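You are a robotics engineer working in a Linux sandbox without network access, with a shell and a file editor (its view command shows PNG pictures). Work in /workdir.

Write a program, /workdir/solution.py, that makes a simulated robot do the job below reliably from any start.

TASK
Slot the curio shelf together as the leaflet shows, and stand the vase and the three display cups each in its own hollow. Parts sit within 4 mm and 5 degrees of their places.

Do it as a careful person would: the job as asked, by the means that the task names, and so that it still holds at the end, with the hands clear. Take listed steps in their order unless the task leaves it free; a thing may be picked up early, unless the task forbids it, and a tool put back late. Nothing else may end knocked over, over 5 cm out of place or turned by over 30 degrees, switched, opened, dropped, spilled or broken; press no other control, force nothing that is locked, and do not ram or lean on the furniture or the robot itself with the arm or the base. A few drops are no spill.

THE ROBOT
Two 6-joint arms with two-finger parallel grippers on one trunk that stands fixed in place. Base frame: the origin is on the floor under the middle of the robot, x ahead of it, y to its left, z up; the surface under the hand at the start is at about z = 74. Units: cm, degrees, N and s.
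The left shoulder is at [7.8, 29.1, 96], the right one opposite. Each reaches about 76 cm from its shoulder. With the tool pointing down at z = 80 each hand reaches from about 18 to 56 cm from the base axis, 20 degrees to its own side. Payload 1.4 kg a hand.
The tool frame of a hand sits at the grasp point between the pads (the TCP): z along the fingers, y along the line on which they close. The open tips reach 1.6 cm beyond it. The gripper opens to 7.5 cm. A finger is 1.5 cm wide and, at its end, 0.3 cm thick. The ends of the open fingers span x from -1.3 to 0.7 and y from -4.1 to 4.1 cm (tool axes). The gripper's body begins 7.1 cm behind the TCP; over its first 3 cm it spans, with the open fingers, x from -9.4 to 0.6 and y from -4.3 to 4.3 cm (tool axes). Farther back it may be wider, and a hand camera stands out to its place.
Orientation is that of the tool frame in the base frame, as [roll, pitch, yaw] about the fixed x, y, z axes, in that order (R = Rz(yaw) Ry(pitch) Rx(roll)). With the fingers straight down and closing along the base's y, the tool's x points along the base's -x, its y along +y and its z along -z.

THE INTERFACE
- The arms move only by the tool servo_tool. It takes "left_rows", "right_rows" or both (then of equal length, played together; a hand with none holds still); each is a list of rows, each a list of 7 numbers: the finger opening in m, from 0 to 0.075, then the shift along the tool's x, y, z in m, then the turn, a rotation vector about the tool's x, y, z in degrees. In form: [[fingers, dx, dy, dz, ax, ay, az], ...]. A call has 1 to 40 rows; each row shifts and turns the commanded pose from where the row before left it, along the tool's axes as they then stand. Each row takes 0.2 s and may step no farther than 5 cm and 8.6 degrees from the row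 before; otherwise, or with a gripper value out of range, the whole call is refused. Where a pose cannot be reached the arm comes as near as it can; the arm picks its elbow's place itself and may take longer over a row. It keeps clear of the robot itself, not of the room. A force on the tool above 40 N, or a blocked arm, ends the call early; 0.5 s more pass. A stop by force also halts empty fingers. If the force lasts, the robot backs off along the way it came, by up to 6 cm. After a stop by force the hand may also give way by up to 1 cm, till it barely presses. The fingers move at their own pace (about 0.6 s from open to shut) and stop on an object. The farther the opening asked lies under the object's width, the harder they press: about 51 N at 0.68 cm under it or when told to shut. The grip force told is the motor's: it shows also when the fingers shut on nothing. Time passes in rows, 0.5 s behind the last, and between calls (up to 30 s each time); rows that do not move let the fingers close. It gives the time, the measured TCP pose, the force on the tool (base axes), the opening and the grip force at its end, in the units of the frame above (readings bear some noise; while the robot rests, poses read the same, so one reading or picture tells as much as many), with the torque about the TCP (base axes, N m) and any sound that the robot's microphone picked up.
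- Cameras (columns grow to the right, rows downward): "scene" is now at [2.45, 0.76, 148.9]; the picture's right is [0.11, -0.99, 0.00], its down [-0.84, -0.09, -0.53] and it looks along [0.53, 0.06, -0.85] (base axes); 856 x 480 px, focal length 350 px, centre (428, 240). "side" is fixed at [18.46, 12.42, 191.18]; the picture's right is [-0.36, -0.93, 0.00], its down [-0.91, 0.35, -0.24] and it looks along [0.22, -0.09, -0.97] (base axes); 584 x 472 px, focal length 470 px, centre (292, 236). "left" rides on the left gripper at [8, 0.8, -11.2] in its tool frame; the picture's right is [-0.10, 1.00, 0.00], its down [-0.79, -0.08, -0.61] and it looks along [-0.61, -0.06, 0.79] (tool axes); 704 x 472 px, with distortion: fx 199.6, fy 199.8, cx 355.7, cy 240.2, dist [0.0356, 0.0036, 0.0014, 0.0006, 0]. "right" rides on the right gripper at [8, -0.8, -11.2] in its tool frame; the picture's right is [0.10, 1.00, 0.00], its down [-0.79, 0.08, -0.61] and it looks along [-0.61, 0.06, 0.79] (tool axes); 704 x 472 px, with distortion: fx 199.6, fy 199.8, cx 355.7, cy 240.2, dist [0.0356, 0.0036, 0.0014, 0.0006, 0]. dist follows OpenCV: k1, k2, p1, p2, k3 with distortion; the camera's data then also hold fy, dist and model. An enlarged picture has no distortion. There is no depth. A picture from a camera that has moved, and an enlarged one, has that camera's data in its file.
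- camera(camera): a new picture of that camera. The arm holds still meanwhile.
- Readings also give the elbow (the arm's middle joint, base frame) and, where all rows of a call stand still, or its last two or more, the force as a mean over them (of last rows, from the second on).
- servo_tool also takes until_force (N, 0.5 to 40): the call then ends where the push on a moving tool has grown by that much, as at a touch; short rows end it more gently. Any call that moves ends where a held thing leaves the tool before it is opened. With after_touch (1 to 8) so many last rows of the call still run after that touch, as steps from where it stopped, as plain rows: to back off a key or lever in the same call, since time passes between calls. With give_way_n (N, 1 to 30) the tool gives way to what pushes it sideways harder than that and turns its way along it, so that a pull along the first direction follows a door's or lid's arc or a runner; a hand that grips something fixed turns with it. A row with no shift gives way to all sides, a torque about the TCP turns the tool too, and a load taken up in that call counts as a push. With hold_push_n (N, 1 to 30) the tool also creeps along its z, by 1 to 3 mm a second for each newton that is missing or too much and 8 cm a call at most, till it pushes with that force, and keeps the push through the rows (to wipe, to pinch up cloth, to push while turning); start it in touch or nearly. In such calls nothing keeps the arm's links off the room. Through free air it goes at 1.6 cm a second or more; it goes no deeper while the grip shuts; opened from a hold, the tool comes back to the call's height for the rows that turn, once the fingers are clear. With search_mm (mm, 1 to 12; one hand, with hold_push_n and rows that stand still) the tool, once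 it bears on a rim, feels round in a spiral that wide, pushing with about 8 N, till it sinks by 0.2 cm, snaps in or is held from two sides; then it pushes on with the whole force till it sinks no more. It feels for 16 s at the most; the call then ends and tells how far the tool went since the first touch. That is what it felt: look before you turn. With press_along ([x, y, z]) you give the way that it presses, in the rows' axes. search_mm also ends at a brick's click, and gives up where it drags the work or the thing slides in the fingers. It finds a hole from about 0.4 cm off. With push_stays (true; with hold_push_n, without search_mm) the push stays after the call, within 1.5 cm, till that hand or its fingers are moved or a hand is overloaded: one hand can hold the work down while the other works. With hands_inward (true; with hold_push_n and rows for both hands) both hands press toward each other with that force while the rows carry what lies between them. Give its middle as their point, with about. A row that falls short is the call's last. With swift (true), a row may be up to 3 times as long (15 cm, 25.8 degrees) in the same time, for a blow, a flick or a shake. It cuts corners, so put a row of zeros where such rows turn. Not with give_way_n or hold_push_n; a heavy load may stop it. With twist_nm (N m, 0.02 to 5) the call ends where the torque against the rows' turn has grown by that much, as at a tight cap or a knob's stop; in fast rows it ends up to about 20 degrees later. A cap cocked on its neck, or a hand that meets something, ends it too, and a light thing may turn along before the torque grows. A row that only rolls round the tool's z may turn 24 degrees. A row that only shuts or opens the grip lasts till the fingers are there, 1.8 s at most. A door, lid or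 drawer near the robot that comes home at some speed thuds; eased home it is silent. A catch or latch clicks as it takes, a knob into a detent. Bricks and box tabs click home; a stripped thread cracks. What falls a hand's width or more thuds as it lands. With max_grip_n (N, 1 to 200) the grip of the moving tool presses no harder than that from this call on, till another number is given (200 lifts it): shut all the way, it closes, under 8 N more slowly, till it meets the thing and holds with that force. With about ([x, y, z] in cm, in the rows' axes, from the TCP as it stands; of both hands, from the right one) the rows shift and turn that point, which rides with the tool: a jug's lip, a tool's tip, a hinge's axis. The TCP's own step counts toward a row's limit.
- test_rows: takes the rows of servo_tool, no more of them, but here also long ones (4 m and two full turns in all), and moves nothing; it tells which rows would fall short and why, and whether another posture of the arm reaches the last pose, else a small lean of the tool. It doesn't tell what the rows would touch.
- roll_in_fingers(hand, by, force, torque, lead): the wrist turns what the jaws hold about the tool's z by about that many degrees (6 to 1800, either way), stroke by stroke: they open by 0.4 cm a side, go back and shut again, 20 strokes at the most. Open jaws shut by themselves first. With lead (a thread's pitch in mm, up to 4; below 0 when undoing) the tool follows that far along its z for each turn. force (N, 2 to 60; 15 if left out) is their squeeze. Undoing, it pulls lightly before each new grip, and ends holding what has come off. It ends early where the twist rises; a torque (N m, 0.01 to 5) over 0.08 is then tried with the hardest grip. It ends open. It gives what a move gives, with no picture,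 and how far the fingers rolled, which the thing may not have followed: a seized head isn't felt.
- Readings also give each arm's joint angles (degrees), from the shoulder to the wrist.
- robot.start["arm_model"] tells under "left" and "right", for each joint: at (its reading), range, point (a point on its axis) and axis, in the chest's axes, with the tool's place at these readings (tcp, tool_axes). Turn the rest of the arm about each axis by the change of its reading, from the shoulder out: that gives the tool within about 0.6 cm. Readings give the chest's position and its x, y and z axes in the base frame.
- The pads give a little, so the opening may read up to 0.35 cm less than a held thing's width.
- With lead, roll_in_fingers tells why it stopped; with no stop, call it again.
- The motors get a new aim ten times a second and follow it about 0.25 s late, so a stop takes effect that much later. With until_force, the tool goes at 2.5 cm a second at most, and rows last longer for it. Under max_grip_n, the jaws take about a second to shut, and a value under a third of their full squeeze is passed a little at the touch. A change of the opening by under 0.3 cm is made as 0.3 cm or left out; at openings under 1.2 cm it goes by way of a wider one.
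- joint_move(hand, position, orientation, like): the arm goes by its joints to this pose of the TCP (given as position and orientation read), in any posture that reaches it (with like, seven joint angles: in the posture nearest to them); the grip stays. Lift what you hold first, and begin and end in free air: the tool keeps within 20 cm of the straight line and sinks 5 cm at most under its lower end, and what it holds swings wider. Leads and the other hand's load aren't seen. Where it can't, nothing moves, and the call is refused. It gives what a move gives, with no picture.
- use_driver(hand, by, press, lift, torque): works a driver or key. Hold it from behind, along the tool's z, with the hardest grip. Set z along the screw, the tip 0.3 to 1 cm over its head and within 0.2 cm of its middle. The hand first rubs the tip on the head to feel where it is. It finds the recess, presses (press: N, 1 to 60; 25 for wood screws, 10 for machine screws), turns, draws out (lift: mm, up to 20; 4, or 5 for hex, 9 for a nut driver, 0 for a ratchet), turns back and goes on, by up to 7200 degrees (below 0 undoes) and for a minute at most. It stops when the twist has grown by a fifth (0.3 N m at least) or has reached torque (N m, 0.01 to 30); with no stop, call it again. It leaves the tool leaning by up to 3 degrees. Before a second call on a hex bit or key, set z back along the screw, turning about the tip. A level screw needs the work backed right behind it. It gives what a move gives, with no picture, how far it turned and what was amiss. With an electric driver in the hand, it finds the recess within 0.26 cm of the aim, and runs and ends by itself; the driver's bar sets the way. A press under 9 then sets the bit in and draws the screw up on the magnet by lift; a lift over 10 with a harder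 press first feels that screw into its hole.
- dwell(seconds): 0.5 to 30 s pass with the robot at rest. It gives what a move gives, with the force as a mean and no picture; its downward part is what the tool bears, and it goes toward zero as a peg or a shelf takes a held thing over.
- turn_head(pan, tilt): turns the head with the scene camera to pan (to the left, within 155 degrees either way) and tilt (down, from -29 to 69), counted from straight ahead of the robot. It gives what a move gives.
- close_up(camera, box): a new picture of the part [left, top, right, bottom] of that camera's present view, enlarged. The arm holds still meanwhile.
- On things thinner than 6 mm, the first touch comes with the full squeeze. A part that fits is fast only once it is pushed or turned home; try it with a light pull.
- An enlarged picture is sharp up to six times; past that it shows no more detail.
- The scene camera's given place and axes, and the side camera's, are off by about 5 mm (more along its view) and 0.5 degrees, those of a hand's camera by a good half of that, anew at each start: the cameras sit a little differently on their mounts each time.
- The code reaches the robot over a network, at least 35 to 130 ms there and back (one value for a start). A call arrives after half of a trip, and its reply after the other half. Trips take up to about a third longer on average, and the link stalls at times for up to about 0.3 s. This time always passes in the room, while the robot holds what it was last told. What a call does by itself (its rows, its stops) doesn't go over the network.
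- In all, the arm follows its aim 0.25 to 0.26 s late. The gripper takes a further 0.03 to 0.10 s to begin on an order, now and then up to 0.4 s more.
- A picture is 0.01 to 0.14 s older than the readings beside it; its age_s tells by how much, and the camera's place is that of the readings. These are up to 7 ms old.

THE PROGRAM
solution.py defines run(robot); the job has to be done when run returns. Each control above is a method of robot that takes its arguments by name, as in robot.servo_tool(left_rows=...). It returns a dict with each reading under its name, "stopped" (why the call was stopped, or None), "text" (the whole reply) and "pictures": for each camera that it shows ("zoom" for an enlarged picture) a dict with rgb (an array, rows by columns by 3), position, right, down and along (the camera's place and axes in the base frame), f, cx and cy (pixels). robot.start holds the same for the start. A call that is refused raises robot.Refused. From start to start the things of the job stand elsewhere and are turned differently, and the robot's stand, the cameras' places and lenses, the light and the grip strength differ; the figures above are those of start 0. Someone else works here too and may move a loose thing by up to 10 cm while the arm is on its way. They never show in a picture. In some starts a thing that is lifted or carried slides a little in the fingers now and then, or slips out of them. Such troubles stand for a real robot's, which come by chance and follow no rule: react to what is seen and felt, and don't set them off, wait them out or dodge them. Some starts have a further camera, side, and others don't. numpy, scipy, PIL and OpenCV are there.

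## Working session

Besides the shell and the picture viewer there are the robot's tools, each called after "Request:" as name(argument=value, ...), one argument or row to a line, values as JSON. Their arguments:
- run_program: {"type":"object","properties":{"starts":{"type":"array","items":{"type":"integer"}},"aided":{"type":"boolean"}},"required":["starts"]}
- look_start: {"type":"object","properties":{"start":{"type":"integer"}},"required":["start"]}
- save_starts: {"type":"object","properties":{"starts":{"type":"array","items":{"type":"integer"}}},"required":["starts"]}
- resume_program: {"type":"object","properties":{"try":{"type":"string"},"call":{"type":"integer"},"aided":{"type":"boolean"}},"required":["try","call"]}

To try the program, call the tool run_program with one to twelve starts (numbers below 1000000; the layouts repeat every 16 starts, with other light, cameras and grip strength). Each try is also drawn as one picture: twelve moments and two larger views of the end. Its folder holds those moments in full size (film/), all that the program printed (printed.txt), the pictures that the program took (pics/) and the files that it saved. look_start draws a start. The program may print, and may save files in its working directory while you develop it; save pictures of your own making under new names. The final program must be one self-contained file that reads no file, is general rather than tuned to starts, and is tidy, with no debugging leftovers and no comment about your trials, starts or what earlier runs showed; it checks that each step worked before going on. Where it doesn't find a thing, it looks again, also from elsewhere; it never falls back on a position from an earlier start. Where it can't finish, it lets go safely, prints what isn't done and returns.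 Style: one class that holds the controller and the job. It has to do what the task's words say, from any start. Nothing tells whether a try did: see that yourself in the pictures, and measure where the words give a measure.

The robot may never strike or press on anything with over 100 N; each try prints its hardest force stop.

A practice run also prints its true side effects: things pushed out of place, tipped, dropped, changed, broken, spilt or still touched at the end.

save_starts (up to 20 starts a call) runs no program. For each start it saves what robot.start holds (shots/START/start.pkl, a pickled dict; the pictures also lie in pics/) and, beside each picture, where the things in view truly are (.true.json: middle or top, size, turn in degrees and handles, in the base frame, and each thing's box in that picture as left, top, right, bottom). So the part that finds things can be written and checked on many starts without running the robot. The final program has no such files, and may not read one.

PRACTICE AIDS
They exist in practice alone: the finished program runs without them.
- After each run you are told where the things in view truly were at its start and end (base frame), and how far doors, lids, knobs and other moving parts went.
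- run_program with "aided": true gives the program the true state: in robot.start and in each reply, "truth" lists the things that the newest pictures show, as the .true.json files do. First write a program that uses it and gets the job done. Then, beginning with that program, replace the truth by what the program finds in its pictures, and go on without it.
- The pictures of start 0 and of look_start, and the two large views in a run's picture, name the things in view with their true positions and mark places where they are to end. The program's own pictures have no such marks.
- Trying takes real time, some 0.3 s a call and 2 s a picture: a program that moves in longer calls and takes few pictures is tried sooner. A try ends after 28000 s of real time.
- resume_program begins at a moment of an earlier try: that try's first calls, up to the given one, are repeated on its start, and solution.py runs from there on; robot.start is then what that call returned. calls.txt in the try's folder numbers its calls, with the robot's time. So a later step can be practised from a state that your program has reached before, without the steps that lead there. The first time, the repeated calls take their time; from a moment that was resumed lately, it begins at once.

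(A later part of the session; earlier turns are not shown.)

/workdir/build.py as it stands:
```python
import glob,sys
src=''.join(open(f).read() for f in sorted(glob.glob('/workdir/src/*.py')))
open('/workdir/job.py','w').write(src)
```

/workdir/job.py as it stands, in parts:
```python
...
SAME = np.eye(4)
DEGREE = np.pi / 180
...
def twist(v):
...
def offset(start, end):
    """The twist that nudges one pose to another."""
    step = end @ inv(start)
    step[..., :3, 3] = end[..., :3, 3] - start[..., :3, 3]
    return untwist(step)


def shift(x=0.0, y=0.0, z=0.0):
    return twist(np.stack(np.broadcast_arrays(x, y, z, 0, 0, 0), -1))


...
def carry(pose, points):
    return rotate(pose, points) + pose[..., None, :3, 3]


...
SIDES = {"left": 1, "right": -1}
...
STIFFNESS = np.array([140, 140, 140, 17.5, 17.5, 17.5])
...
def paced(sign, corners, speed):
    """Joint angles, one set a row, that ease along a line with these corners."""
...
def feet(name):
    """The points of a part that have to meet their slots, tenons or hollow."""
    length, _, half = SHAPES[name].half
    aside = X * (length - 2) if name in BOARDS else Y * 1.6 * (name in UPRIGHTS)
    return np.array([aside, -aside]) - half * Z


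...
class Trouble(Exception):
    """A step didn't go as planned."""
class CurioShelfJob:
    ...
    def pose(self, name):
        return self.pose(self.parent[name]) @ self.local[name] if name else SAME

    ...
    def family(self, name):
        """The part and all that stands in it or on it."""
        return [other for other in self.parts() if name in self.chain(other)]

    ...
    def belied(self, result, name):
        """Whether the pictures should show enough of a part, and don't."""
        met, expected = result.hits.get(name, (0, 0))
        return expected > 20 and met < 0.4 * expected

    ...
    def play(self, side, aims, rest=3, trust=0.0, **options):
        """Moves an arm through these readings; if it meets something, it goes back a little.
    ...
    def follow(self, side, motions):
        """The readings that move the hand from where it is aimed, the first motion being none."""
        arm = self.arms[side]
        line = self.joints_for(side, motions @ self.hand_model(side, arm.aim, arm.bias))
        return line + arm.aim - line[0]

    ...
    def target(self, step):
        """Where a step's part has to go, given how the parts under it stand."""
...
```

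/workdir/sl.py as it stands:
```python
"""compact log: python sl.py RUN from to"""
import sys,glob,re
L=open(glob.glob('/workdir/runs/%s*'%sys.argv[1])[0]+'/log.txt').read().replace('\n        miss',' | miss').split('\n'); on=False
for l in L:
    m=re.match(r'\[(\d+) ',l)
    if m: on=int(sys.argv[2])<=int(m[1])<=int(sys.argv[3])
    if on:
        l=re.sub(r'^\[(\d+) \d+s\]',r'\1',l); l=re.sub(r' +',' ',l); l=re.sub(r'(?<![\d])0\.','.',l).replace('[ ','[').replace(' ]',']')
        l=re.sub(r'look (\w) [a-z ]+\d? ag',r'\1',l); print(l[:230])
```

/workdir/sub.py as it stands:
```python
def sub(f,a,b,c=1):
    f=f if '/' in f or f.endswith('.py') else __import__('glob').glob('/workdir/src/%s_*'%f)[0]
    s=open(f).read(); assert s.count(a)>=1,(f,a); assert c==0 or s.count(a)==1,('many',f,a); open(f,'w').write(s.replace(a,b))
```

```bash
cd /workdir; cat src/b_shapes.py; cat t35.py; cat ev2.py; cat devjob.py; cat dev_solution.py
```

```text
# ---------------------------------------------------------------------------- the kit

EDGE_STEP = 0.1
TENON = 1.4
THICKNESS = 1.2
ROUNDING = np.array([0.02, 0.05, 0.07])
HOLLOW_DEPTH = 0.3
HALF_TURN = turn(Z, 180)

# Mean and spread of redness, blueness and lightness, as logarithms against the table top.
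COLOURS = {
    "table": ((0, 0, 0), (0.05, 0.04, 0.45)),
    "dark wood": ((0.22, -0.13, -1.1), (0.1, 0.1, 0.4)),
    "red wood": ((0.47, -0.4, -0.8), (0.13, 0.16, 0.5)),
    "pale wood": ((0.04, -0.25, -0.15), (0.08, 0.12, 0.5)),
    "white": ((-0.03, 0.1, 0.2), (0.05, 0.05, 0.25)),
    "blue": ((-0.25, 0.55, -0.9), (0.2, 0.3, 0.7)),
    "yellow": ((0.22, -0.9, -0.65), (0.13, 0.35, 0.7)),
    "red": ((0.9, -0.4, -1.1), (0.3, 0.3, 0.7)),
}


def solid(corners):
    """A convex solid: its planes, and a ball around it."""
    corners = np.asarray(corners, float)
    centre = corners.mean(0)
    planes = np.unique(ConvexHull(corners).equations.round(5), axis=0)
    return planes, centre, norm(corners - centre, axis=1).max()


def block(low, high):
    return solid(list(product(*zip(low, high))))


def placed(pose, solids):
    back = inv(pose)
    return [(planes @ back, carry(pose, centre)[0], radius) for planes, centre, radius in solids]


def padded(solids, by):
    return [(planes - [0, 0, 0, by], centre, radius + 2 * by) for planes, centre, radius in solids]


def clearance(points, solids, enough=np.inf):
    """The distance of each point to the nearest solid, told up to `enough`."""
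    flat = points.reshape(-1, 3)
    gap = np.full(len(flat), float(enough))
    for planes, centre, radius in solids:
        near = np.flatnonzero(dot(flat - centre, flat - centre) < (radius + enough) ** 2)
        outside = (planes[:, :3] @ flat[near].T + planes[:, 3:]).max(0)
        gap[near] = np.minimum(gap[near], outside)
    return gap.reshape(points.shape[:-1])


def hidden(eye, points, solids):
    """Which of the points lie clearly behind a solid, seen from the eye."""
    rays = unit(points - eye)
    points = points - 0.3 * rays
    behind = np.zeros(len(points), bool)
    for planes, centre, radius in solids:
        tangent = np.sqrt(max(dot(centre - eye, centre - eye) - radius ** 2, 0)) or -np.inf
        near = np.flatnonzero(rays @ (centre - eye) > tangent)
        start = planes[:, :3] @ eye + planes[:, 3] + 0.03
        change = (points[near] - eye) @ planes[:, :3].T + 1e-9
        crossing = -start / change
        enters = np.where(change < 0, crossing, 0).max(1, initial=0)
        behind[near] |= enters < np.where(change > 0, crossing, 1).min(1, initial=1)
    return behind


def edge(start, end, faces, widths=(9, 9)):
    """Samples of an edge: point, direction, the two faces' normals and their widths.

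    The direction's length is the sample's weight; the few of a short edge count for more."""
    start, end = np.array(start, float), np.array(end, float)
    way, length = unit(end - start), norm(end - start)
    along = np.arange(0.12, length - 0.1, EDGE_STEP)[:, None]
    weight = np.clip(np.sqrt(3 / length), 0.5, 2)
    return np.c_[start + along * way, np.tile(np.r_[weight * way, *faces, *widths], (len(along), 1))]


def ring(centre, radius, normal):
    angle = np.arange(0, 2 * np.pi, EDGE_STEP / radius)[:, None]
    spokes = np.cos(angle) * Y + np.sin(angle) * np.cross(normal, Y)
    return np.c_[centre + radius * spokes, np.cross(normal, spokes),
                 np.tile(np.r_[normal, normal, 9, 9], (len(angle), 1))]


def border(corners, normal):
    return [edge(a, b, (normal, normal)) for a, b in zip(corners, np.roll(corners, 1, 0))]


def slab(size, colour, slots=(), hollow=None, feet=0):
    """A board or block, with slots at these places along it and a hollow (place, radius)."""
    half, axes, edges = np.array(size) / 2, np.eye(3), []
    body = half - feet / 2 * Z
    for k, s, t in product(range(3), (-1, 1), (-1, 1)):
        i, j = (k + 1) % 3, (k + 2) % 3
        middle, reach = half - body + body * (s * axes[i] + t * axes[j]), body * axes[k]
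        edges.append(edge(middle - reach, middle + reach, (s * axes[i], t * axes[j]),
                          (size[j], size[i])))
    mouth = np.array([[-1, -1, 0], [1, -1, 0], [1, 1, 0], [-1, 1, 0]]) * [0.65, 1.65, 0]
    for x, side in product(slots, (1,) if feet else (1, -1)):
        edges += border(mouth + [x, 0, side * half[2]], side * Z)
    if hollow:
        edges.append(ring(np.array([hollow[0], 0, half[2]]), hollow[1], Z))
    rim = [(x, y, 1) for x in np.linspace(-1, 1, 6) for y in (-1, 1)] + [(-1, 0, 1), (1, 0, 1)]
    return SimpleNamespace(
        half=half, colour=colour, edges=np.vstack(edges), solids=[block(-half, half)], hollow=hollow,
        inside=np.vstack([rim * (half - [0.7, 0.7, 0.3]), rim * half * [0.8, 0.65, 0.7]]),
        outside=rim * (half + [1.3, 1.3, -0.3]),
        cloud=np.vstack([rim * half, rim * half * [1, 1, -1]]))


def upright(body, holes):
    """A plate with rounded edges and a chamfered tenon at each end."""
    shoulder, edges, solids = body / 2, [], [block((-0.6, -2.9, -body / 2), (0.6, 2.9, body / 2))]
    neck, tip = shoulder + TENON - 0.3, shoulder + TENON
    face, side, end = np.array([0.6, 2.9, shoulder]) - ROUNDING
    for s in (-1, 1):
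        edges += [ring(np.array([0.6 * s, 0, z]), 1.1, s * X) for z in holes]
        edges += [edge((face * s, side * t, -end), (face * s, side * t, end),
                       (s * X, t * Y), (5.8, 1.2)) for t in (-1, 1)]
    for s, up in product((-1, 1), (-1, 1)):
        z0, z1, z2 = up * end, up * neck, up * tip
        bevel_x, bevel_y = unit(1.2 * s * X + up * Z), unit(1.2 * s * Y + up * Z)
        edges += [
            edge((-face, side * s, z0), (face, side * s, z0), (s * Y, up * Z), (body, 1.3)),
            edge((0.35 * s, -1.35, z2), (0.35 * s, 1.35, z2), (bevel_x, up * Z), (0.2, 0.2)),
            edge((-0.35, 1.35 * s, z2), (0.35, 1.35 * s, z2), (bevel_y, up * Z), (0.2, 0.2)),
            edge((0.6 * s, -1.6, z1), (0.6 * s, 1.6, z1), (bevel_x, s * X), (0.2, 0.2))]
        for t in (-1, 1):
            x, faces = face * t, (t * X, s * Y)
            edges += [edge((x, 1.6 * s, z0), (x, side * s, z0), (t * X, up * Z), (body, 1.2)),
                      edge((x, 1.6 * s, z0), (x, 1.6 * s, z1), faces, (3.2, 1.2)),
                      edge((x, 1.6 * s, z1), (0.35 * t, 1.35 * s, z2),
                           (unit(1.2 * t * X + up * Z), bevel_y), (0.2, 0.2))]
    corners = np.array(list(product((-1, 1), repeat=3)))
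    solids.append(solid(np.vstack([corners * [0.6, 1.6, neck], corners * [0.35, 1.35, tip]])))
    rim = [(0, y, z) for z in np.linspace(-1, 1, 4) for y in (-1, 1)]
    half = np.array([0.6, 2.9, tip])
    return SimpleNamespace(
        half=half, colour="red wood", edges=np.vstack(edges), solids=solids,
        inside=np.vstack([rim * np.array([0, 2.2, shoulder - 0.6]), [Z * neck, -Z * neck]]),
        outside=rim * (half + 1.3),
        cloud=np.vstack([corners * [0.6, 2.9, shoulder], corners * [0.4, 1.4, tip], rim * half * 0.6]))


def vessel(profile, colour, waist=None):
    """A round thing from its (radius, height) profile; convex above and below the waist."""
    profile = np.array(profile, float) - [0, np.max(profile, 0)[1] / 2]
    arc = np.r_[0, np.cumsum(norm(np.diff(profile, axis=0), axis=1))]
    fine = np.stack([np.interp(np.arange(0, arc[-1], 0.04), arc, p) for p in profile.T], 1)
    slope = unit(np.gradient(cv2.GaussianBlur(fine, (1, 7), 0, borderType=cv2.BORDER_REPLICATE),
                             axis=0))

    def spun(section, count):
        turns = turn(Z, np.linspace(0, 360, count + 1))
        return rotate(turns, np.insert(section, 1, 0, axis=1))

    pieces = [profile[1:-1]] if waist is None else [profile[1:waist + 1], profile[waist:-1]]
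    radius, top = profile.max(0)
    return SimpleNamespace(
        half=np.array([radius, radius, top]), colour=colour, edges=None,
        surface=np.concatenate([spun(fine, 90), spun(slope[:, ::-1] * [1, -1], 90)], -1),
        solids=[solid(spun(np.r_[p[:-1:2], p[-1:]], 10).reshape(-1, 3)) for p in pieces],
        inside=spun(profile[2:-1:2] * [0.55, 0.9], 4)[1:].reshape(-1, 3),
        outside=spun(np.array([[radius + 1.6, 0]]), 8)[1:].reshape(-1, 3),
        cloud=spun(profile[1:-1:2], 8)[1:].reshape(-1, 3))


def leaflet():
    """The folded card that stands behind the plinth."""
    half = np.array([21.1, 9.65, 13.05])
    face = np.array([[-1, -1, -1], [1, -1, -1], [1, 0.58, 1], [-1, 0.58, 1]]) * half
    rim = np.vstack([np.linspace(a, b, 6) for a, b in zip(face, np.roll(face, 1, 0))])
    middle = face.mean(0)
    return SimpleNamespace(
        half=half, colour="white", edges=np.vstack(border(face, unit(Z - 1.7 * Y))),
        solids=[solid(np.vstack([face, face[:2] * [1, -1, 1]]))], cloud=rim,
        inside=middle + (rim - middle) * 0.96, outside=middle + (rim - middle) * 1.06)


CUP = [(1.1, 0), (1.34, 0), (1.36, 0.21), (1.6, 0.32), (1.96, 0.61), (2.22, 1.04), (2.34, 1.6),
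       (2.4, 2.3), (2.52, 2.62), (2.56, 2.78), (2.46, 2.88), (2.33, 2.92), (2.18, 2.85), (2.08, 2.63)]
VASE = [(1.3, 0), (1.65, 0), (1.75, 0.4), (2.07, 1.71), (2.41, 3.1), (2.48, 4.7), (2.2, 5.7),
        (1.05, 7.3), (1.02, 8.2), (1.03, 9.0), (1.33, 9.46), (1.26, 9.6), (1.0, 9.6)]
POSTS = [f"short upright {k}" for k in range(1, 6)]
UPRIGHTS = POSTS + ["tall upright"]
BOARDS = ["long board", "medium board", "short board"]
VESSELS = ["blue cup", "yellow cup", "red cup", "vase"]
ONE_WAY = ["plinth", "long board", "medium board"]
SHAPES = {
    "leaflet": leaflet(),
    "plinth": slab((33, 11, 2.6), "dark wood", (-13.5, 0.5, 13.5), (7, 2), feet=0.6),
    "rack": slab((18, 17, 2), "pale wood"),
    "long board": slab((23, 5.8, 1.2), "red wood", (-9.5, -5.2, 4.8, 9.5), (-0.2, 1.75)),
    "medium board": slab((18, 5.8, 1.2), "red wood", (-7, 1, 7), (-3.3, 1.75)),
    "short board": slab((15, 5.8, 1.2), "red wood", (-5, 5), (0, 1.75)),
    "tall upright": upright(13.2, (-3.3, 3.3)),
    **dict.fromkeys(POSTS, upright(6, (0,))),
    **{f"{colour} cup": vessel(CUP, colour) for colour in ("blue", "yellow", "red")},
    "vase": vessel(VASE, "white", waist=7),
}

# The leaflet's steps: the part, where its underside's middle goes in the plinth's frame,
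# and the steps on which it rests.
STEPS = [
    ("short upright", -13.5, -0.1, ()), ("short upright", 0.5, -0.1, ()),
    ("tall upright", 13.5, -0.1, ()),
    ("medium board", -6.5, 7.3, (0, 1)),
    ("blue cup", -9.8, 8.5 - HOLLOW_DEPTH, (3,)), ("vase", 7, 0.9, ()),
    ("short upright", -5.5, 7.1, (3,)),
    ("long board", 4, 14.5, (2, 6)),
    ("yellow cup", 3.8, 15.7 - HOLLOW_DEPTH, (7,)),
    ("short upright", -1.2, 14.3, (7,)), ("short upright", 8.8, 14.3, (7,)),
    ("short board", 3.8, 21.7, (9, 10)),
    ("red cup", 3.8, 22.9 - HOLLOW_DEPTH, (11,)),
]


def parts_for(step):
    return POSTS if STEPS[step][0] == "short upright" else [STEPS[step][0]]


def seat(step):
    """The pose of a step's part in the plinth's frame."""
    return shift(STEPS[step][1], 0, STEPS[step][2] + SHAPES[parts_for(step)[0]].half[2])


def rack_seats(name):
    return shift(*np.transpose(list(product((-6, 0, 6), (-4.8, 4.8)))), 1 - TENON + SHAPES[name].half[2])


def feet(name):
    """The points of a part that have to meet their slots, tenons or hollow."""
    length, _, half = SHAPES[name].half
    aside = X * (length - 2) if name in BOARDS else Y * 1.6 * (name in UPRIGHTS)
    return np.array([aside, -aside]) - half * Z


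def rests(name):
    """The ways in which a part can rest on the table: its pose there and the yaws to try."""
    half = SHAPES[name].half
    standing, lying = shift(z=half[2]), shift(z=half[0]) @ turn(Y, 90)
    if name == "leaflet":
        return [(standing, range(-124, -54, 2))]
    if name == "vase":
        return [(standing, [0]), (lying, range(0, 360, 15))]
    if name in VESSELS:
        return [(standing, [0])]
    return [(lying if name in UPRIGHTS else standing, range(0, 180, 5))]


def safe_rests(name):
    """The poses in which a part can be set down on the table, the steadiest first."""
    rest = rests(name)[0][0]
    if name in VESSELS:
        return [rest]
    on_edge = shift(z=SHAPES[name].half[1]) @ turn(X, [90, -90])
    return [rest, rest @ (HALF_TURN if name in UPRIGHTS else turn(X, 180)), *on_edge]


# The hand in the tool's frame: one finger with its pad at y = 0, the body and the camera.
FINGERTIP = 1.6
FINGER = np.array([(-0.9, 0, 1.6), (0.7, 0, 1.6), (-0.9, 0.3, 1.6), (0.7, 0.3, 1.6),
                   (-10.2, 0, -5.6), (0.9, 0, -5.6), (-10.2, 2.3, -5.6), (0.9, 2.3, -5.6),
                   (-9.4, 0, -7.1), (0.6, 2.3, -7.1), (0.6, 0, -7.1), (-9.4, 2.3, -7.1)])
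FINGER_SOLIDS = {side: [solid(FINGER * [1, side, 1])] for side in (-1, 1)}
HAND_SOLIDS = [block((-9.4, -4.3, -10.1), (0.6, 4.3, -7.1)),
               block((-7.6, -3.3, -19), (-1, 3.3, -10))]
CAMERA_SOLIDS = [block((7.3, -2, -13.8), (10.3, 2, -10.8)), block((-1, -1.3, -13.5), (8, 1.3, -11.5))]
LINK_SOLIDS = [block((-3.5, -3.5, -3), (3.5, 3.5, UPPER_ARM + 3))]
WRIST_SOLIDS = [block((-10, -3.3, 4), (3, 3.3, 10.6))]
CHEST_SOLIDS = [block((-15, -41, -10), (15.8, 41, -6.3))]
BODY_SPACE = [block((-15, -42, -11), (17.3, 42, -5.5)), block((-8, -4, -7), (4, 4, 60))]


# Balls that fill the hand: their centres, the side to which each opens, and their radii.
FINGER_BALLS = [(-0.7, 1.45, 0.15), (0.5, 1.45, 0.15), (-2, 0, 0.35), (0.4, 0, 0.35),
                (-4, -2.3, 0.65), (-1.8, -2.3, 0.65), (0.2, -2.3, 0.65), (-6.6, -4, 0.9),
                (-0.1, -4, 0.9)] + [(x, -5.9, 1.15) for x in (-9, -6, -3, -0.3)]
BALL_CENTRES, BALL_SIDES, BALL_RADII = np.hsplit(np.array(
    [(x, side * r, z, side, r) for x, z, r in FINGER_BALLS for side in (-1, 1)]
    + [(x, y, -8.6, 0, 1.7) for x in (-7.8, -4.4, -1) for y in (-2.7, 0, 2.7)]
    + [(-4.3, 0, -13, 0, 3.5), (1, 0, -12.5, 0, 1.3), (4.5, 0, -12.5, 0, 1.3),
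       (8.8, -0.7, -12.3, 0, 1.5), (8.8, 0.7, -12.3, 0, 1.5)]), [3, 4])
WRIST_BALLS = np.array([(0, 0, WRIST_LINK), (-6.5, 0, WRIST_LINK)])
ARM_RADII = np.r_[BALL_RADII[:, 0], np.full(7, 4.3)]
ARM_MARGINS = np.r_[0.5 + 0.13 * norm(BALL_CENTRES - FINGERTIP * Z, axis=1), np.full(7, 3.5)]
WIDE_OPEN = 7.5


def hand_balls(opening):
    return BALL_CENTRES + np.multiply.outer(opening, BALL_SIDES * Y / 2)


def hand_solids(opening):
    return HAND_SOLIDS + [s for side, finger in FINGER_SOLIDS.items()
                          for s in placed(shift(y=side * opening / 2), finger)]


def symmetries(name):
    """The turns that leave a part looking the same."""
    if name in VESSELS:
        return turn(Z, np.arange(0, 360, 20))
    if name in UPRIGHTS:
        return np.array([SAME, HALF_TURN, turn(X, 180), turn(Y, 180)])
    return np.array([SAME] if name in ONE_WAY else [SAME, HALF_TURN])


def grips(turns, points, yaws, tilts, beyond, width, opening, cost=0.0):
    """Grips from above on the part turned in these ways, with the fingertips reaching
    `beyond` each point. A positive tilt lowers the side of the hand that has the camera."""
    found = []
    for turned, point, yaw, tilt in product(turns, points, yaws, tilts):
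        corner = 0 if beyond else 0.8 * abs(np.sin(tilt * DEGREE))
        pose = (turned @ shift(*(point + corner * Z)) @ turn(Z, yaw) @ turn(Y, 180 - tilt)
                @ shift(0.1 + 0.2 * beyond, 0, beyond - FINGERTIP))
        found.append(SimpleNamespace(pose=pose, width=width, opening=opening, cost=(
            cost + ((tilt - 12) / 50) ** 2 + (point[0] / 9) ** 2)))
    return found


def regripped(grip, pose):
    return SimpleNamespace(**{**vars(grip), "pose": pose})


def grips_for(name):
    """The tool poses, in the part's frame, in which a hand can hold it."""
    length, _, top = SHAPES[name].half
    flat = range(-35, 41, 10)
    if name in BOARDS:
        wall = 1.85 if name == "short board" else 1.35
        return (grips([SAME], [(x, 0, -0.4) for x in (-4, -2, 0, 2, 4)], (0, 180), flat, 0,
                      5.8, WIDE_OPEN)
                + grips(turn(X, [90, -90]), [(x, 0, 1.6) for x in (-2.5, 0, 2.5)], (0, 180),
                        range(-30, 46, 15), 1.3, THICKNESS, 3.6)
                + grips([SAME, HALF_TURN], [(length - wall / 2, 0, -0.3)], (90, 270),
                        range(5, 46, 10), 0, wall, wall + 0.9, cost=2))
    if name in UPRIGHTS:
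        turns = symmetries(name)
        return (grips(turns, [(0, 0, top - 2.3)], (90,), range(-30, 81, 10), 1.2, THICKNESS, 3.6)
                + grips(turns @ turn(Y, 90), [(x, 0, -0.4) for x in (2.6 - top, 0, top - 2.6)], (0,),
                        flat, 0, 5.8, WIDE_OPEN, cost=1))
    if name == "vase":
        return grips([SAME], [(0, 0, top - 0.3)], range(0, 360, 10), range(-20, 81, 10), 0.9, 2.6, 5)
    return grips([SAME], [(0, 0, top - 0.2)], range(0, 360, 20), range(-20, 79, 7), 1.2, 5.1, 7)


def clashes(givers, takers):
    """For each pair of grips on one part, the cost of the two hands' nearness."""
    def gaps(holders, others):
        ways = np.array([g.pose for g in others])[:, None] @ shift(z=[0, -2.5, -5])
        balls = carry(ways, hand_balls([[g.opening] for g in others]))
        return np.array([(clearance(balls, placed(g.pose, hand_solids(g.opening) + CAMERA_SOLIDS), 6)
                          - BALL_RADII.T).min((1, 2)) for g in holders])

    gap = np.minimum(gaps(givers, takers), gaps(takers, givers).T)
    return np.where(gap > 0.9, 2 * np.maximum(1 - gap / 3, 0), np.inf)


GRIPS = {name: grips_for(name) for name in BOARDS + UPRIGHTS + VESSELS}
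# The shut fingers set in a board's hollow, and an empty hand pointed at a spot from afar.
HOOKS = {name: grips(turn(X, [-25, 0, 25]), [(SHAPES[name].hollow[0], 0, 0.6 - HOLLOW_DEPTH)],
                     range(0, 360, 30), (-20, 0, 20, 40), 0, 0, 0) for name in BOARDS}
WATCHES = [grip for distance in (15, 22, 32) for grip in grips(
    [SAME], [np.zeros(3)], range(0, 360, 15), (20, 35, 50, 65), -distance, WIDE_OPEN, WIDE_OPEN)]


from rp import *
r,n=sys.argv[1],int(sys.argv[2]); L=[e for e in log(r) if 'pics' in e]; k=[e['n'] for e in L].index(n); e=L[k]
j,_=restore(r,{**e,'pics':[]}); j.local=e['after']; side,name=e['args'][:2]; arm=j.arms[side]
a2=L[k+1]['state']['arms'][side]; arm.bias=a2.bias
print('q',arm.joints,'aim-q',arm.aim-arm.joints,'way',arm.way,'cmd-q',arm.command-arm.joints,'bias',arm.bias[:6],'spare',j.true_joints(side,j.pose(side))[1]); print('next q-q',a2.joints-arm.joints)
foot=carry(j.local[name],feet(name)).mean(0); P=inv(j.pose('plinth'))
def f(q): return carry(P@j.hand_model(side,q,arm.bias),foot)[0]-carry(P@j.hand_model(side,arm.joints,arm.bias),foot)[0]
def play(s,aims,**k):
    for q in aims[::3]: print(q-arm.joints,f(q))
    raise SystemExit
j.play=play
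gaps=np.array([[0,0,float(sys.argv[3])]]*2); j.press(side,name,gaps,3,True)
"""only unusual events: python ev2.py RUN"""
import sys,glob,re
for d in sorted(glob.glob('/workdir/runs/%s*'%sys.argv[1])):
    n=0; out=[]; last=''; prev=None
    for l in open(d+'/log.txt'):
        m=re.match(r'\[(\d+) ',l); n=int(m[1]) if m else n
        if re.search(r'look |watch |miss \d|press 3 in|width|placed real|END',l): continue
        l=re.sub(r'^\[(\d+) \d+s\]','',l.strip()); l=re.sub(r' +',' ',l).strip(); l=l.replace('short upright ','u').replace(' on plinth','').replace('. ',' ').replace('[ ','[').replace("'",'')
        if l.startswith(('TAKE','HANDOVER')) or l.startswith('PLACE') and ' on ' not in l:
            last=re.sub(r' (w|\[).*','',l).replace('TAKE ','T').replace('PLACE ','P').replace('left','L').replace('right','R'); continue
        l=re.sub(r'SURVEY \d+s','S',l).replace(' missing []','').replace(' off {}','')
        if re.fullmatch(r'S built \d+',l):
            b=int(l.split()[-1]); ok=b==(globals().get('pb',-1))+1 or b==0; pb=b
            if ok: continue
        l=re.sub(r' real \d+s robot \d+s','',l)
        if l==prev: continue
        prev=l; out.append('%d%s %s'%(n,'(%s)'%last if last else '',l[:230])); last=''
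    print('==',d.split('start')[-1],'; '.join(out))
"""dev harness: logs, truth comparison, state snapshots (replay with rp.py)"""
import pickle,time,traceback,copy
from job import *
import job
np.set_printoptions(precision=2,suppress=True,linewidth=200)
TRUE={'plinth':'shelf plinth','long board':'long shelf board','medium board':'medium shelf board','short board':'short shelf board','vase':'bud vase','tall upright':'tall upright'}
class Proxy:
    def __init__(s,r): s._r=r; s.start=r.start; s.Refused=r.Refused; s.n=0; s.truth=[]; s.pics=[]; s.real=0; s.seen={}; s.busy=()
    def __getattr__(s,k):
        def f(**a):
            s.n+=1; t=time.time(); r=getattr(s._r,k)(**a); s.real+=time.time()-t
            if r.get('truth'):
                s.truth=r['truth']
                for t in s.truth:
                    c=np.array(t['centre']); old=s.seen.setdefault(t['name'],[])
                    if old and min(norm(c-o) for o in old)>.6 and t['name'] not in s.busy: print('   ** call',s.n,t['name'],'at',c,t.get('yaw'),'nearest known',min(old,key=lambda o:norm(c-o))) if s.n>12 else 0
                    if not old or min(norm(c-o) for o in old)>.6: old.append(c)
            if k=='close_up': s.pics.append(s.n)
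            if r.get('stopped') or 'out of reach' in r['text'] or 'sound' in r['text'] or 'heard' in r['text'] or 'leant' in r['text']: print('   !! call',s.n,[l for l in r['text'].split('\n') if not l.startswith(('left_','right_','chest','head','time','stops so','left joints','right joints'))],r.get('left_joint angles'),r.get('right_joint angles'))
            return r
        return f
class Dev(CurioShelfJob):
    def state(s): return copy.deepcopy({k:({a:b for a,b in v.items() if a not in('pictures','truth')} if k=='reading' else v) for k,v in vars(s).items() if k not in('robot','lenses','log','t0')})
    def say(s,*a): print('[%d %.0fs]'%(s.robot.n,s.reading['time']),*a,flush=True)
    def tname(s,n): return TRUE.get(n,'display cup' if 'cup' in n else n[:13])
    def survey(s,view):
        s.log.append(dict(n=s.robot.n,state=s.state(),survey=(cv2.imencode('.jpg',view.rgb,[1,97])[1],view.f,view.centre+.5),truth=s.robot.truth)); t=time.time(); super().survey(view); s.log[-1]['after']=dict(s.local); e={}
        for n in s.parts():
            T=s.true(n)
            if T is not None and n in BOARDS+UPRIGHTS+VESSELS+['plinth']: e[n]=s.pose(n)[:3,3]-T[:3,3]
        m=np.median(list(e.values()),0) if e else 0
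        s.say('SURVEY %.0fs'%(time.time()-t),'missing',[n for n in SHAPES if n not in s.local],'built',len(s.built),'off',{n:(v-m).round(1).tolist() for n,v in e.items() if norm(v-m)>.8})
        pickle.dump(s.log,open('log.pkl','wb'))
    def true(s,n):
        k=s.tname(n); c=[t for t in s.robot.truth if t['name']==k]
        if not c: return None
        t=min(c,key=lambda t:norm(t['centre']-s.pose(n)[:3,3])); return shift(*t['centre'])@turn(Z,t.get('yaw',0))
    def observe(s,views,side,name,*a,**k):
        s.log.append(dict(n=s.robot.n,state=s.state(),pics=list(zip(s.robot.pics[-len(views):],[v.camera for v in views])),args=(side,name,*a),kw=k,truth=s.robot.truth))
        h=s.pose(side); l=s.local[name]; t=time.time(); r=super().observe(views,side,name,*a,**k); d=offset(h,s.pose(side)); e=offset(l,s.local[name]); s.log[-1]['after']=dict(s.local)
        out='  look %s %s ag %.2f/%.2f hand %s %.1f° part %s %.1f°'%(side[0],name,s.agreement(r,[name]),s.agreement(r),d[:3],norm(d[3:])/DEGREE,e[:3],norm(e[3:])/DEGREE)
        T,P=s.true(name),s.true('plinth')
        if T is not None and len(views)>1:
            if P is not None: s.P=P[:3,3]
            if hasattr(s,'P'): out+=' err %s'%rotate(inv(s.pose('plinth')),(s.pose(name)[:3,3]-s.pose('plinth')[:3,3])-(T[:3,3]-s.P))
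            if P is not None and name not in VESSELS: out+=' yaw %.1f'%((heading(inv(s.pose('plinth'))@s.pose(name))-heading(inv(P)@T)+90)%180-90)
        s.say(out); return r
    def miss(s,side,name,target,below):
        m=super().miss(side,name,target,below); print('        miss %.2f above %s lean %.1f  at %s'%(m.aside,m.gaps[:,2],m.leaning,m.gaps.mean(0)[:2])); return m
    def watch(s,side,name): s.say('  watch',side); super().watch(side,name)
    def draw_out(s,side,name,hook): s.say('DRAW',side,name); super().draw_out(side,name,hook)
    def press(s,side,name,gaps,force,entered): s.say('  press',force,'in' if entered else 'RIM'); super().press(side,name,gaps,force,entered)
    def take(s,side,name,grip):
        s.robot.busy=(); s.say('TAKE',side,name,'w',grip.width,'at',grip.pose[:3,3],'q',s.joints_for(side,s.pose(name)@grip.pose).round()); 
        if s.parent[name] in SIDES: s.robot.busy=(s.tname(name),)
        super().take(side,name,grip); s.robot.busy=(s.tname(name),); s.say('  width',s.reading[side+'_width'],s.reading[side+'_gripper_force'])
    def hand_over(s,name,plan): s.say('HANDOVER',name,plan.meeting[:3,3],'cost %.1f'%plan.cost); super().hand_over(name,plan)
    def place(s,name,base,*a): s.say('PLACE',s.parent[name],name,'on',base); r=super().place(name,base,*a); s.say('  placed' if r else '  NOT IN','real %.0fs robot %.0fs'%(time.time()-s.t0,s.robot.real)); return r
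    def do_step(s,step,*a):
        s.log.append(dict(n=s.robot.n,state=s.state(),step=step)); return super().do_step(step,*a)
def run(robot):
    j=Dev(Proxy(robot)); j.log=[]; j.t0=time.time()
    try: j.run()
    except Exception: traceback.print_exc(limit=-4,file=__import__('sys').stdout)
    j.say('END real %.0fs'%(time.time()-j.t0)); pickle.dump(j.log,open('log.pkl','wb'))
import sys,contextlib; sys.path.insert(0,'/workdir')
import devjob
def run(robot):
    with open('log.txt','w') as f, contextlib.redirect_stdout(f): devjob.run(robot)
    print(''.join(open('log.txt').readlines()[-4:]))
```

```bash
cd /workdir; cat sub.py; cat ins.py; python ins.py -q 023 | head -60
```

```text
def sub(f,a,b,c=1):
    f=f if '/' in f or f.endswith('.py') else __import__('glob').glob('/workdir/src/%s_*'%f)[0]
    s=open(f).read(); assert s.count(a)>=1,(f,a); assert c==0 or s.count(a)==1,('many',f,a); open(f,'w').write(s.replace(a,b))
"""insertion attempts: aligned miss -> outcomes"""
import sys,glob,re,numpy as np
tot={}
for d in [d for a in sys.argv[1:] if a[0]!='-' for d in sorted(glob.glob('/workdir/runs/%s*'%a))]:
    T=open(d+'/log.txt').read()
    for m in re.finditer(r'\[(\d+) \d+s\] PLACE (\w+) ([\w ]+?) on plinth\n(.*?)(placed real|NOT IN|Setback)',T,re.S):
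        name=re.sub(r' \d','',m[3]); L=re.findall(r'(?:err (\[.*?\]).*?)?\n +miss ([\d.]+) above (\[.*?\]) lean ([\d.]+) +at (\[.*?\])|(wiggle|press \d+ \w)',m[4])
        f=lambda s:np.array(s.strip('[]').split(),float)
        ok=m[5][0]=='p'; w=m[4].count('wiggle')+m[4].count('press'); t=tot.setdefault(name.split()[-1] if 'tall' not in name else 'tall',[0,0,0,0]); t[0 if ok and not w else 1 if ok else 2]+=1; t[3]+=len(L)
        if (w or not ok) and '-q' not in sys.argv:
            k=max([i for i,l in enumerate(L) if not l[5] and f(l[2]).min()>(1.6 if 'cup' not in name and 'vase' not in name else .55)]+[0])
            c=lambda v:','.join(('%.2f'%x).replace('0.','.') for x in v)
            print(d[-2:],m[1],m[2][0],name,'OK' if ok else 'FAIL','|'.join("p"+l[5][6:].replace(" ","") if l[5] else 'h%s@%s'%(c(f(l[2])),c(f(l[4])))+(' e%s'%c(f(l[0])) if l[0] and i==0 else '') for i,l in enumerate(L[k:])))
print({k:'direct %d, worked in %d, failed %d, looks/try %.1f'%(*v[:3],v[3]/sum(v[:3])) for k,v in tot.items()})
{'upright': 'direct 0, worked in 40, failed 8, looks/try 6.8', 'tall': 'direct 0, worked in 8, failed 0, looks/try 6.8', 'board': 'direct 0, worked in 24, failed 2, looks/try 6.0', 'cup': 'direct 24, worked in 0, failed 2, looks/try 4.1', 'vase': 'direct 8, worked in 0, failed 0, looks/try 4.2'}
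```

```bash
cd /workdir; python ins.py 023 | grep -E "FAIL|p6|p10" | cut -c1-220; python t35.py 023_start64 $(python ins.py 023 | grep FAIL | grep '^64' | head -1 | cut -d' ' -f2) 1 2>&1 | tail -3
```

```text
64 487 r short upright FAIL h2.15,2.17@-.14,-.02 e-.17,-.10,.05|h.60,.64@-.07,-.01|p3i|h1.50,1.44@.62,.10
64 511 r short upright FAIL h1.96,1.97@-.08,-.15 e-.08,-.04,.07|h1.19,1.19@.02,-.02|p3R|h1.49,1.39@.63,-.11
64 535 r short upright FAIL h2.26,2.26@-.21,-.11 e-.09,-.03,.06|h.91,.90@-.07,.00|p3i|h1.49,1.38@.70,.13
64 559 r short upright FAIL h1.86,1.87@-.17,-.03 e-.18,-.06,-.03|h1.17,1.16@-.09,.00|p3R|h1.47,1.39@.61,.04
64 583 r short upright FAIL h1.81,1.84@-.30,-.19 e-.12,-.07,.02|h1.17,1.18@-.14,-.04|p3R|h1.48,1.39@.63,.04
67 271 r short upright FAIL h2.03,2.01@-.08,.10 e.01,-.00,-.06|h.85,.86@-.15,.02|p3i|h1.49,1.36@.33,.41
67 295 r short upright FAIL h1.92,1.94@.18,-.10 e.04,-.06,-.06|h1.16,1.15@.13,-.11|p3R|h1.44,1.38@.26,.62
67 642 r red cup FAIL 
67 651 r red cup FAIL 
68 537 l short board FAIL 
68 546 l short board FAIL 
69 271 r short upright FAIL h1.86,1.88@-.20,-.05 e-.09,-.12,-.01|h1.19,1.18@-.11,.07|p3R|h.07,-.03@.19,.17|h-.28,-.03@-.48,-.07
[0.74 2.5  1.15 0.57 1.58 1.03] [ 0.48 -1.86 -2.82]
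[0.31 2.67 1.11 0.91 1.38 0.92] [ 0.83 -1.93 -3.04]
[-0.    2.84  1.15  1.03 -0.21 -0.04] [ 0.73 -2.1  -3.26]
```

```bash
cd /workdir; cat > ed6.py <<'EOF'
from sub import sub
sub('f','''    def bear_down(self, side, motions, point, force):
        """Plays small motions while a force straight down on a point grows, then relaxes."""
        arm, time = self.arms[side], np.linspace(0, 1, len(motions))[:, None]
        give = -self.slopes(side, point)[:, 2] / DEGREE / STIFFNESS
        give *= min(force, 8 / np.abs(give).max())
        self.play(side, self.follow(side, motions) + np.minimum(4 * time, 1) * (arm.joints - arm.aim)
                  + time * give)
''','''    def joint_turns(self, side, point, twists):
        """The joints' turns for small twists about a point. A nearly straight arm gives up a
        part of them rather than swing its elbow far."""
        leeway = np.r_[0.1, 0.1, 0.03, np.radians([1, 1, 0.5])]
        slopes = self.slopes(side, point) / leeway
        return twists / leeway @ slopes.T @ inv(slopes @ slopes.T + np.diag([0, 0, 0.15, 0, 0, 0]))

    def bear_down(self, side, turns, point, force):
        """Plays small turns of the joints while a force down on a point grows, then relaxes."""
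        arm, time = self.arms[side], np.linspace(0, 1, len(turns))[:, None]
        give = -self.slopes(side, point)[:, 2] / DEGREE / STIFFNESS
        give *= min(force, 8 / np.abs(give).max())
        self.play(side, arm.aim + turns + np.minimum(4 * time, 1) * (arm.joints - arm.aim) + time * give)
''')
sub('h','''        motions = shift(*middle) @ twist(np.outer(np.minimum(2 * time, 1), home) + sway) @ shift(*-middle)
''','''        turns = self.joint_turns(side, middle, np.outer(np.minimum(2 * time, 1), home) + sway)
''')
sub('h','self.bear_down(side, motions, middle','self.bear_down(side, turns, middle')
sub('h','''        pivot = shift(*max(carry(self.pose(name), feet(name)), key=lambda point: point[2]))
        straight = pivot @ twist(offset(self.pose(name), target()) * [0, 0, 0, 1, 1, 0]) @ inv(pivot)
        motions = np.array([SAME, straight, shift(z=1.5) @ straight, shift(z=3) @ straight])
        self.play(side, paced(SIDES[side], self.follow(side, motions), 0.4), trust=1)
''','''        pivot = max(carry(self.pose(name), feet(name)), key=lambda point: point[2])
        straight = offset(self.pose(name), target()) * [0, 0, 0, 1, 1, 0]
        turns = self.joint_turns(side, pivot, np.array([0 * straight, straight, straight + [0, 0, 3, 0, 0, 0]]))
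        self.play(side, paced(SIDES[side], self.arms[side].aim + turns, 0.4), trust=1)
''')
sub('e','''    def belied(self, result, name):
        """Whether the pictures should show enough of a part, and don't."""
        met, expected = result.hits.get(name, (0, 0))
        return expected > 20 and met < 0.4 * expected
''','''    def belied(self, result, *names):
        """Whether the pictures should show enough of these parts, and don't."""
        met, expected = sum((h for n, h in result.hits.items() if n in names), np.zeros(2))
        return expected > 20 and met < 0.4 * expected
''')
sub('h','''        for lost in filter(lambda n: self.belied(result, n), [name] + ["plinth"] * ("plinth" in under)):
            raise Trouble(f"the {lost} isn't where it should be")
''','''        if self.belied(result, name) or under and self.belied(result, *self.family(under[0])):
            raise Trouble(f"the {name} or its place isn't where it should be")
''')
EOF
python ed6.py; python build.py; python sl.py 023_start64 487 512 | cut -c1-170
```

```text
487 r .76/.76 hand [-.15 .04 -.2] .1° part [-.11 .02 .05] 2.5°
487 PLACE right short upright 2 on plinth
490 r .63/.79 hand [-.1 .02 -.35] .3° part [. . .] .1° err [-.12 -.04 -.01] yaw -.2 | miss .34 above [2.36 2.41] lean 1.3 at [-.3 -.17]
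490 watch left
492 l .80/.75 hand [-.03 .02 .19] .3° part [.02 -.01 -.05] 2.2°
496 r .76/.76 hand [-.31 .31 -.34] .3° part [-.03 -.02 .03] 1.0° err [-.18 -.09 .01] yaw -.6 | miss .65 above [2.06 1.98] lean 1.4 at [-.48 .43]
500 r .73/.76 hand [.03 .03 .09] .1° part [.01 .01 -.] .4° err [-.17 -.1 .05] yaw -.3 | miss .14 above [2.15 2.17] lean .4 at [-.14 -.02]
504 r .77/.75 hand [.01 -.01 .04] .0° part [.02 . -.] .4° err [-.17 -.11 .02] yaw -.2 | miss .07 above [.6 .64] lean .8 at [-.07 -.01]
504 press 3 in
509 r .75/.76 hand [.01 -.05 .07] .1° part [-.01 . .01] .2° err [-.17 -.07 .07] yaw .3 | miss .63 above [1.5 1.44] lean 2.1 at [.62 .1]
511 NOT IN real 1304s robot 1062s
511 PLACE right short upright 2 on plinth
```

```bash
cd /workdir; python t35.py 023_start64 504 0.6; python sl.py 023_start67 271 320 | cut -c1-170 | grep -v "^.... [rl] .* part [^e]*$"
```

```text
q [ 46.6  47.4  54.5  29.3 129.8  31.6] aim-q [ 0.1  -0.45  0.33  0.02  0.04 -0.19] way [-1. -1.  1. -1. -1.  1.] cmd-q [-0.13 -2.53  2.19 -2.13 -0.58  0.36] bias [-0.12 -0.41  0.26  1.75  0.99  0.91] spare 3.2989189868340034
next q-q [-0.2 -0.9  1.2 -2.6  0.4 -0.2]
[ 0.1  -0.45  0.33  0.02  0.04 -0.19] [ 0.04 -0.13  0.23]
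[-0.04 -0.42  1.02 -0.75 -1.29 -1.46] [-0.07 -0.24 -0.23]
[-0.18 -0.48  1.66 -0.39 -1.34 -1.17] [ 0.29 -0.42 -0.69]
[-0.04  1.11 -0.26  1.05  0.78  1.23] [ 0.4  -0.12 -1.1 ]
[ 0.61  2.07 -1.27  1.98  2.02  2.67] [ 0.08 -0.39 -1.45]
[ 0.21  0.65  1.4   0.83 -0.4   0.31] [ 0.42 -0.87 -1.82]
[-0.77  0.01  2.87 -0.92 -3.22 -2.76] [ 0.74 -0.58 -2.07]
[-0.32  1.17  1.39 -0.1  -2.11 -1.56] [ 0.4  -0.59 -2.32]
[0.46 1.73 0.55 2.21 0.44 1.51] [ 0.56 -1.12 -2.53]
[0.16 1.71 0.84 2.45 0.28 1.46] [ 0.93 -1.09 -2.76]
[-0.02  1.6   1.4   1.72 -1.08  0.01] [ 0.84 -1.17 -3.02]
271 r .73/.75 hand [.02 -.01 -.14] .2° part [1. -.03 1.15] 1.6°
271 PLACE right short upright 2 on plinth
274 r .59/.72 hand [-.34 .3 -.54] .8° part [. -.01 -.01] .2° err [-.08 -.02 -.29] yaw 1.2 | miss .52 above [2.75 2.83] lean 1.8 at [-.41 -.31]
274 watch left
276 l .58/.80 hand [.15 .51 -.34] .8° part [-.34 -.41 -.02] 7.3°
280 r .64/.75 hand [-.12 -.17 -.36] .6° part [.13 .4 -.06] 2.3° err [-.04 -.02 -.02] yaw -.5 | miss .44 above [1.62 1.71] lean 1.7 at [-.44 -.]
284 r .72/.79 hand [.01 .04 .03] .1° part [-.01 -. -.01] .3° err [.01 -. -.06] yaw .4 | miss .13 above [2.03 2.01] lean .2 at [-.08 .1]
288 r .69/.78 hand [.03 . -.06] .1° part [.03 . -.02] .5° err [-.03 -.05 -.03] yaw .2 | miss .15 above [.85 .86] lean .2 at [-.15 .02]
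288 press 3 in
293 r .71/.77 hand [-.04 .16 .12] .3° part [-.04 -. .02] .7° err [.05 -.01 -.07] yaw .3 | miss .52 above [1.49 1.36] lean 2.4 at [.33 .41]
295 NOT IN real 754s robot 597s
295 PLACE right short upright 2 on plinth
298 r .65/.72 hand [-.03 -.19 -.15] .3° part [-. . .] .2° err [.08 -.03 -.03] yaw .1 | miss .95 above [1.91 2.] lean 2.4 at [-.29 -.9]
298 watch left
300 l .71/.81 hand [.13 .48 -.29] .7° part [. .01 -.] .1°
304 r .78/.78 hand [.11 -.04 .05] .1° part [.29 -.02 .39] 3.0° err [.06 -.05 .03] yaw .4 | miss .52 above [1.48 1.33] lean 2.7 at [.44 -.26]
308 r .75/.76 hand [-.18 -.05 -.08] .1° part [.01 . -.] .1° err [.09 -.02 -.04] yaw -.4 | miss .32 above [1.55 1.57] lean .6 at [.02 -.31]
312 r .78/.76 hand [.06 -.05 -.01] .2° part [.01 .01 -.01] .2° err [.04 -.06 -.06] yaw .0 | miss .21 above [1.92 1.94] lean .4 at [.18 -.1]
316 r .71/.76 hand [.05 .02 .04] .1° part [-.03 .01 .02] .4° err [.07 -.05 -.03] yaw .0 | miss .17 above [1.16 1.15] lean .5 at [.13 -.11]
316 press 3 RIM
```

```bash
cd /workdir; OMP_NUM_THREADS=1 timeout 570 python dry.py 0 3 7 2>&1 | tail -5; python seq.py 022_start52 | tail -3; cp dev_solution.py solution.py
```

```text
   takes 30 
3 built 13 calls 208 cpu 29s {'gap': ((-0.1), 159, 38, 'short upright 5', '5/18', [18.7, -28.6, 89.5], ['take', 'approach', 'move']), 'cargo': ((1.7), 120, 'long board', '3/16', ['lower', 'line_up', 'move'])}
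   takes 28 
7 built 13 calls 203 cpu 26s {'gap': ((0.4), 70, 2, 'blue cup', '12/16', [53.1, 5.1, 84.4], ['lower', 'line_up', 'move']), 'cargo': ((1.4), 96, 'short upright 3', '0/16', ['lower', 'line_up', 'move'])}
   takes 28 
022_start52{'left': 0.23, 'right': -0.33} 14 mean [-0.06  0.    0.    0.73] rms [0.09 0.05 0.05] >.2: 0
```

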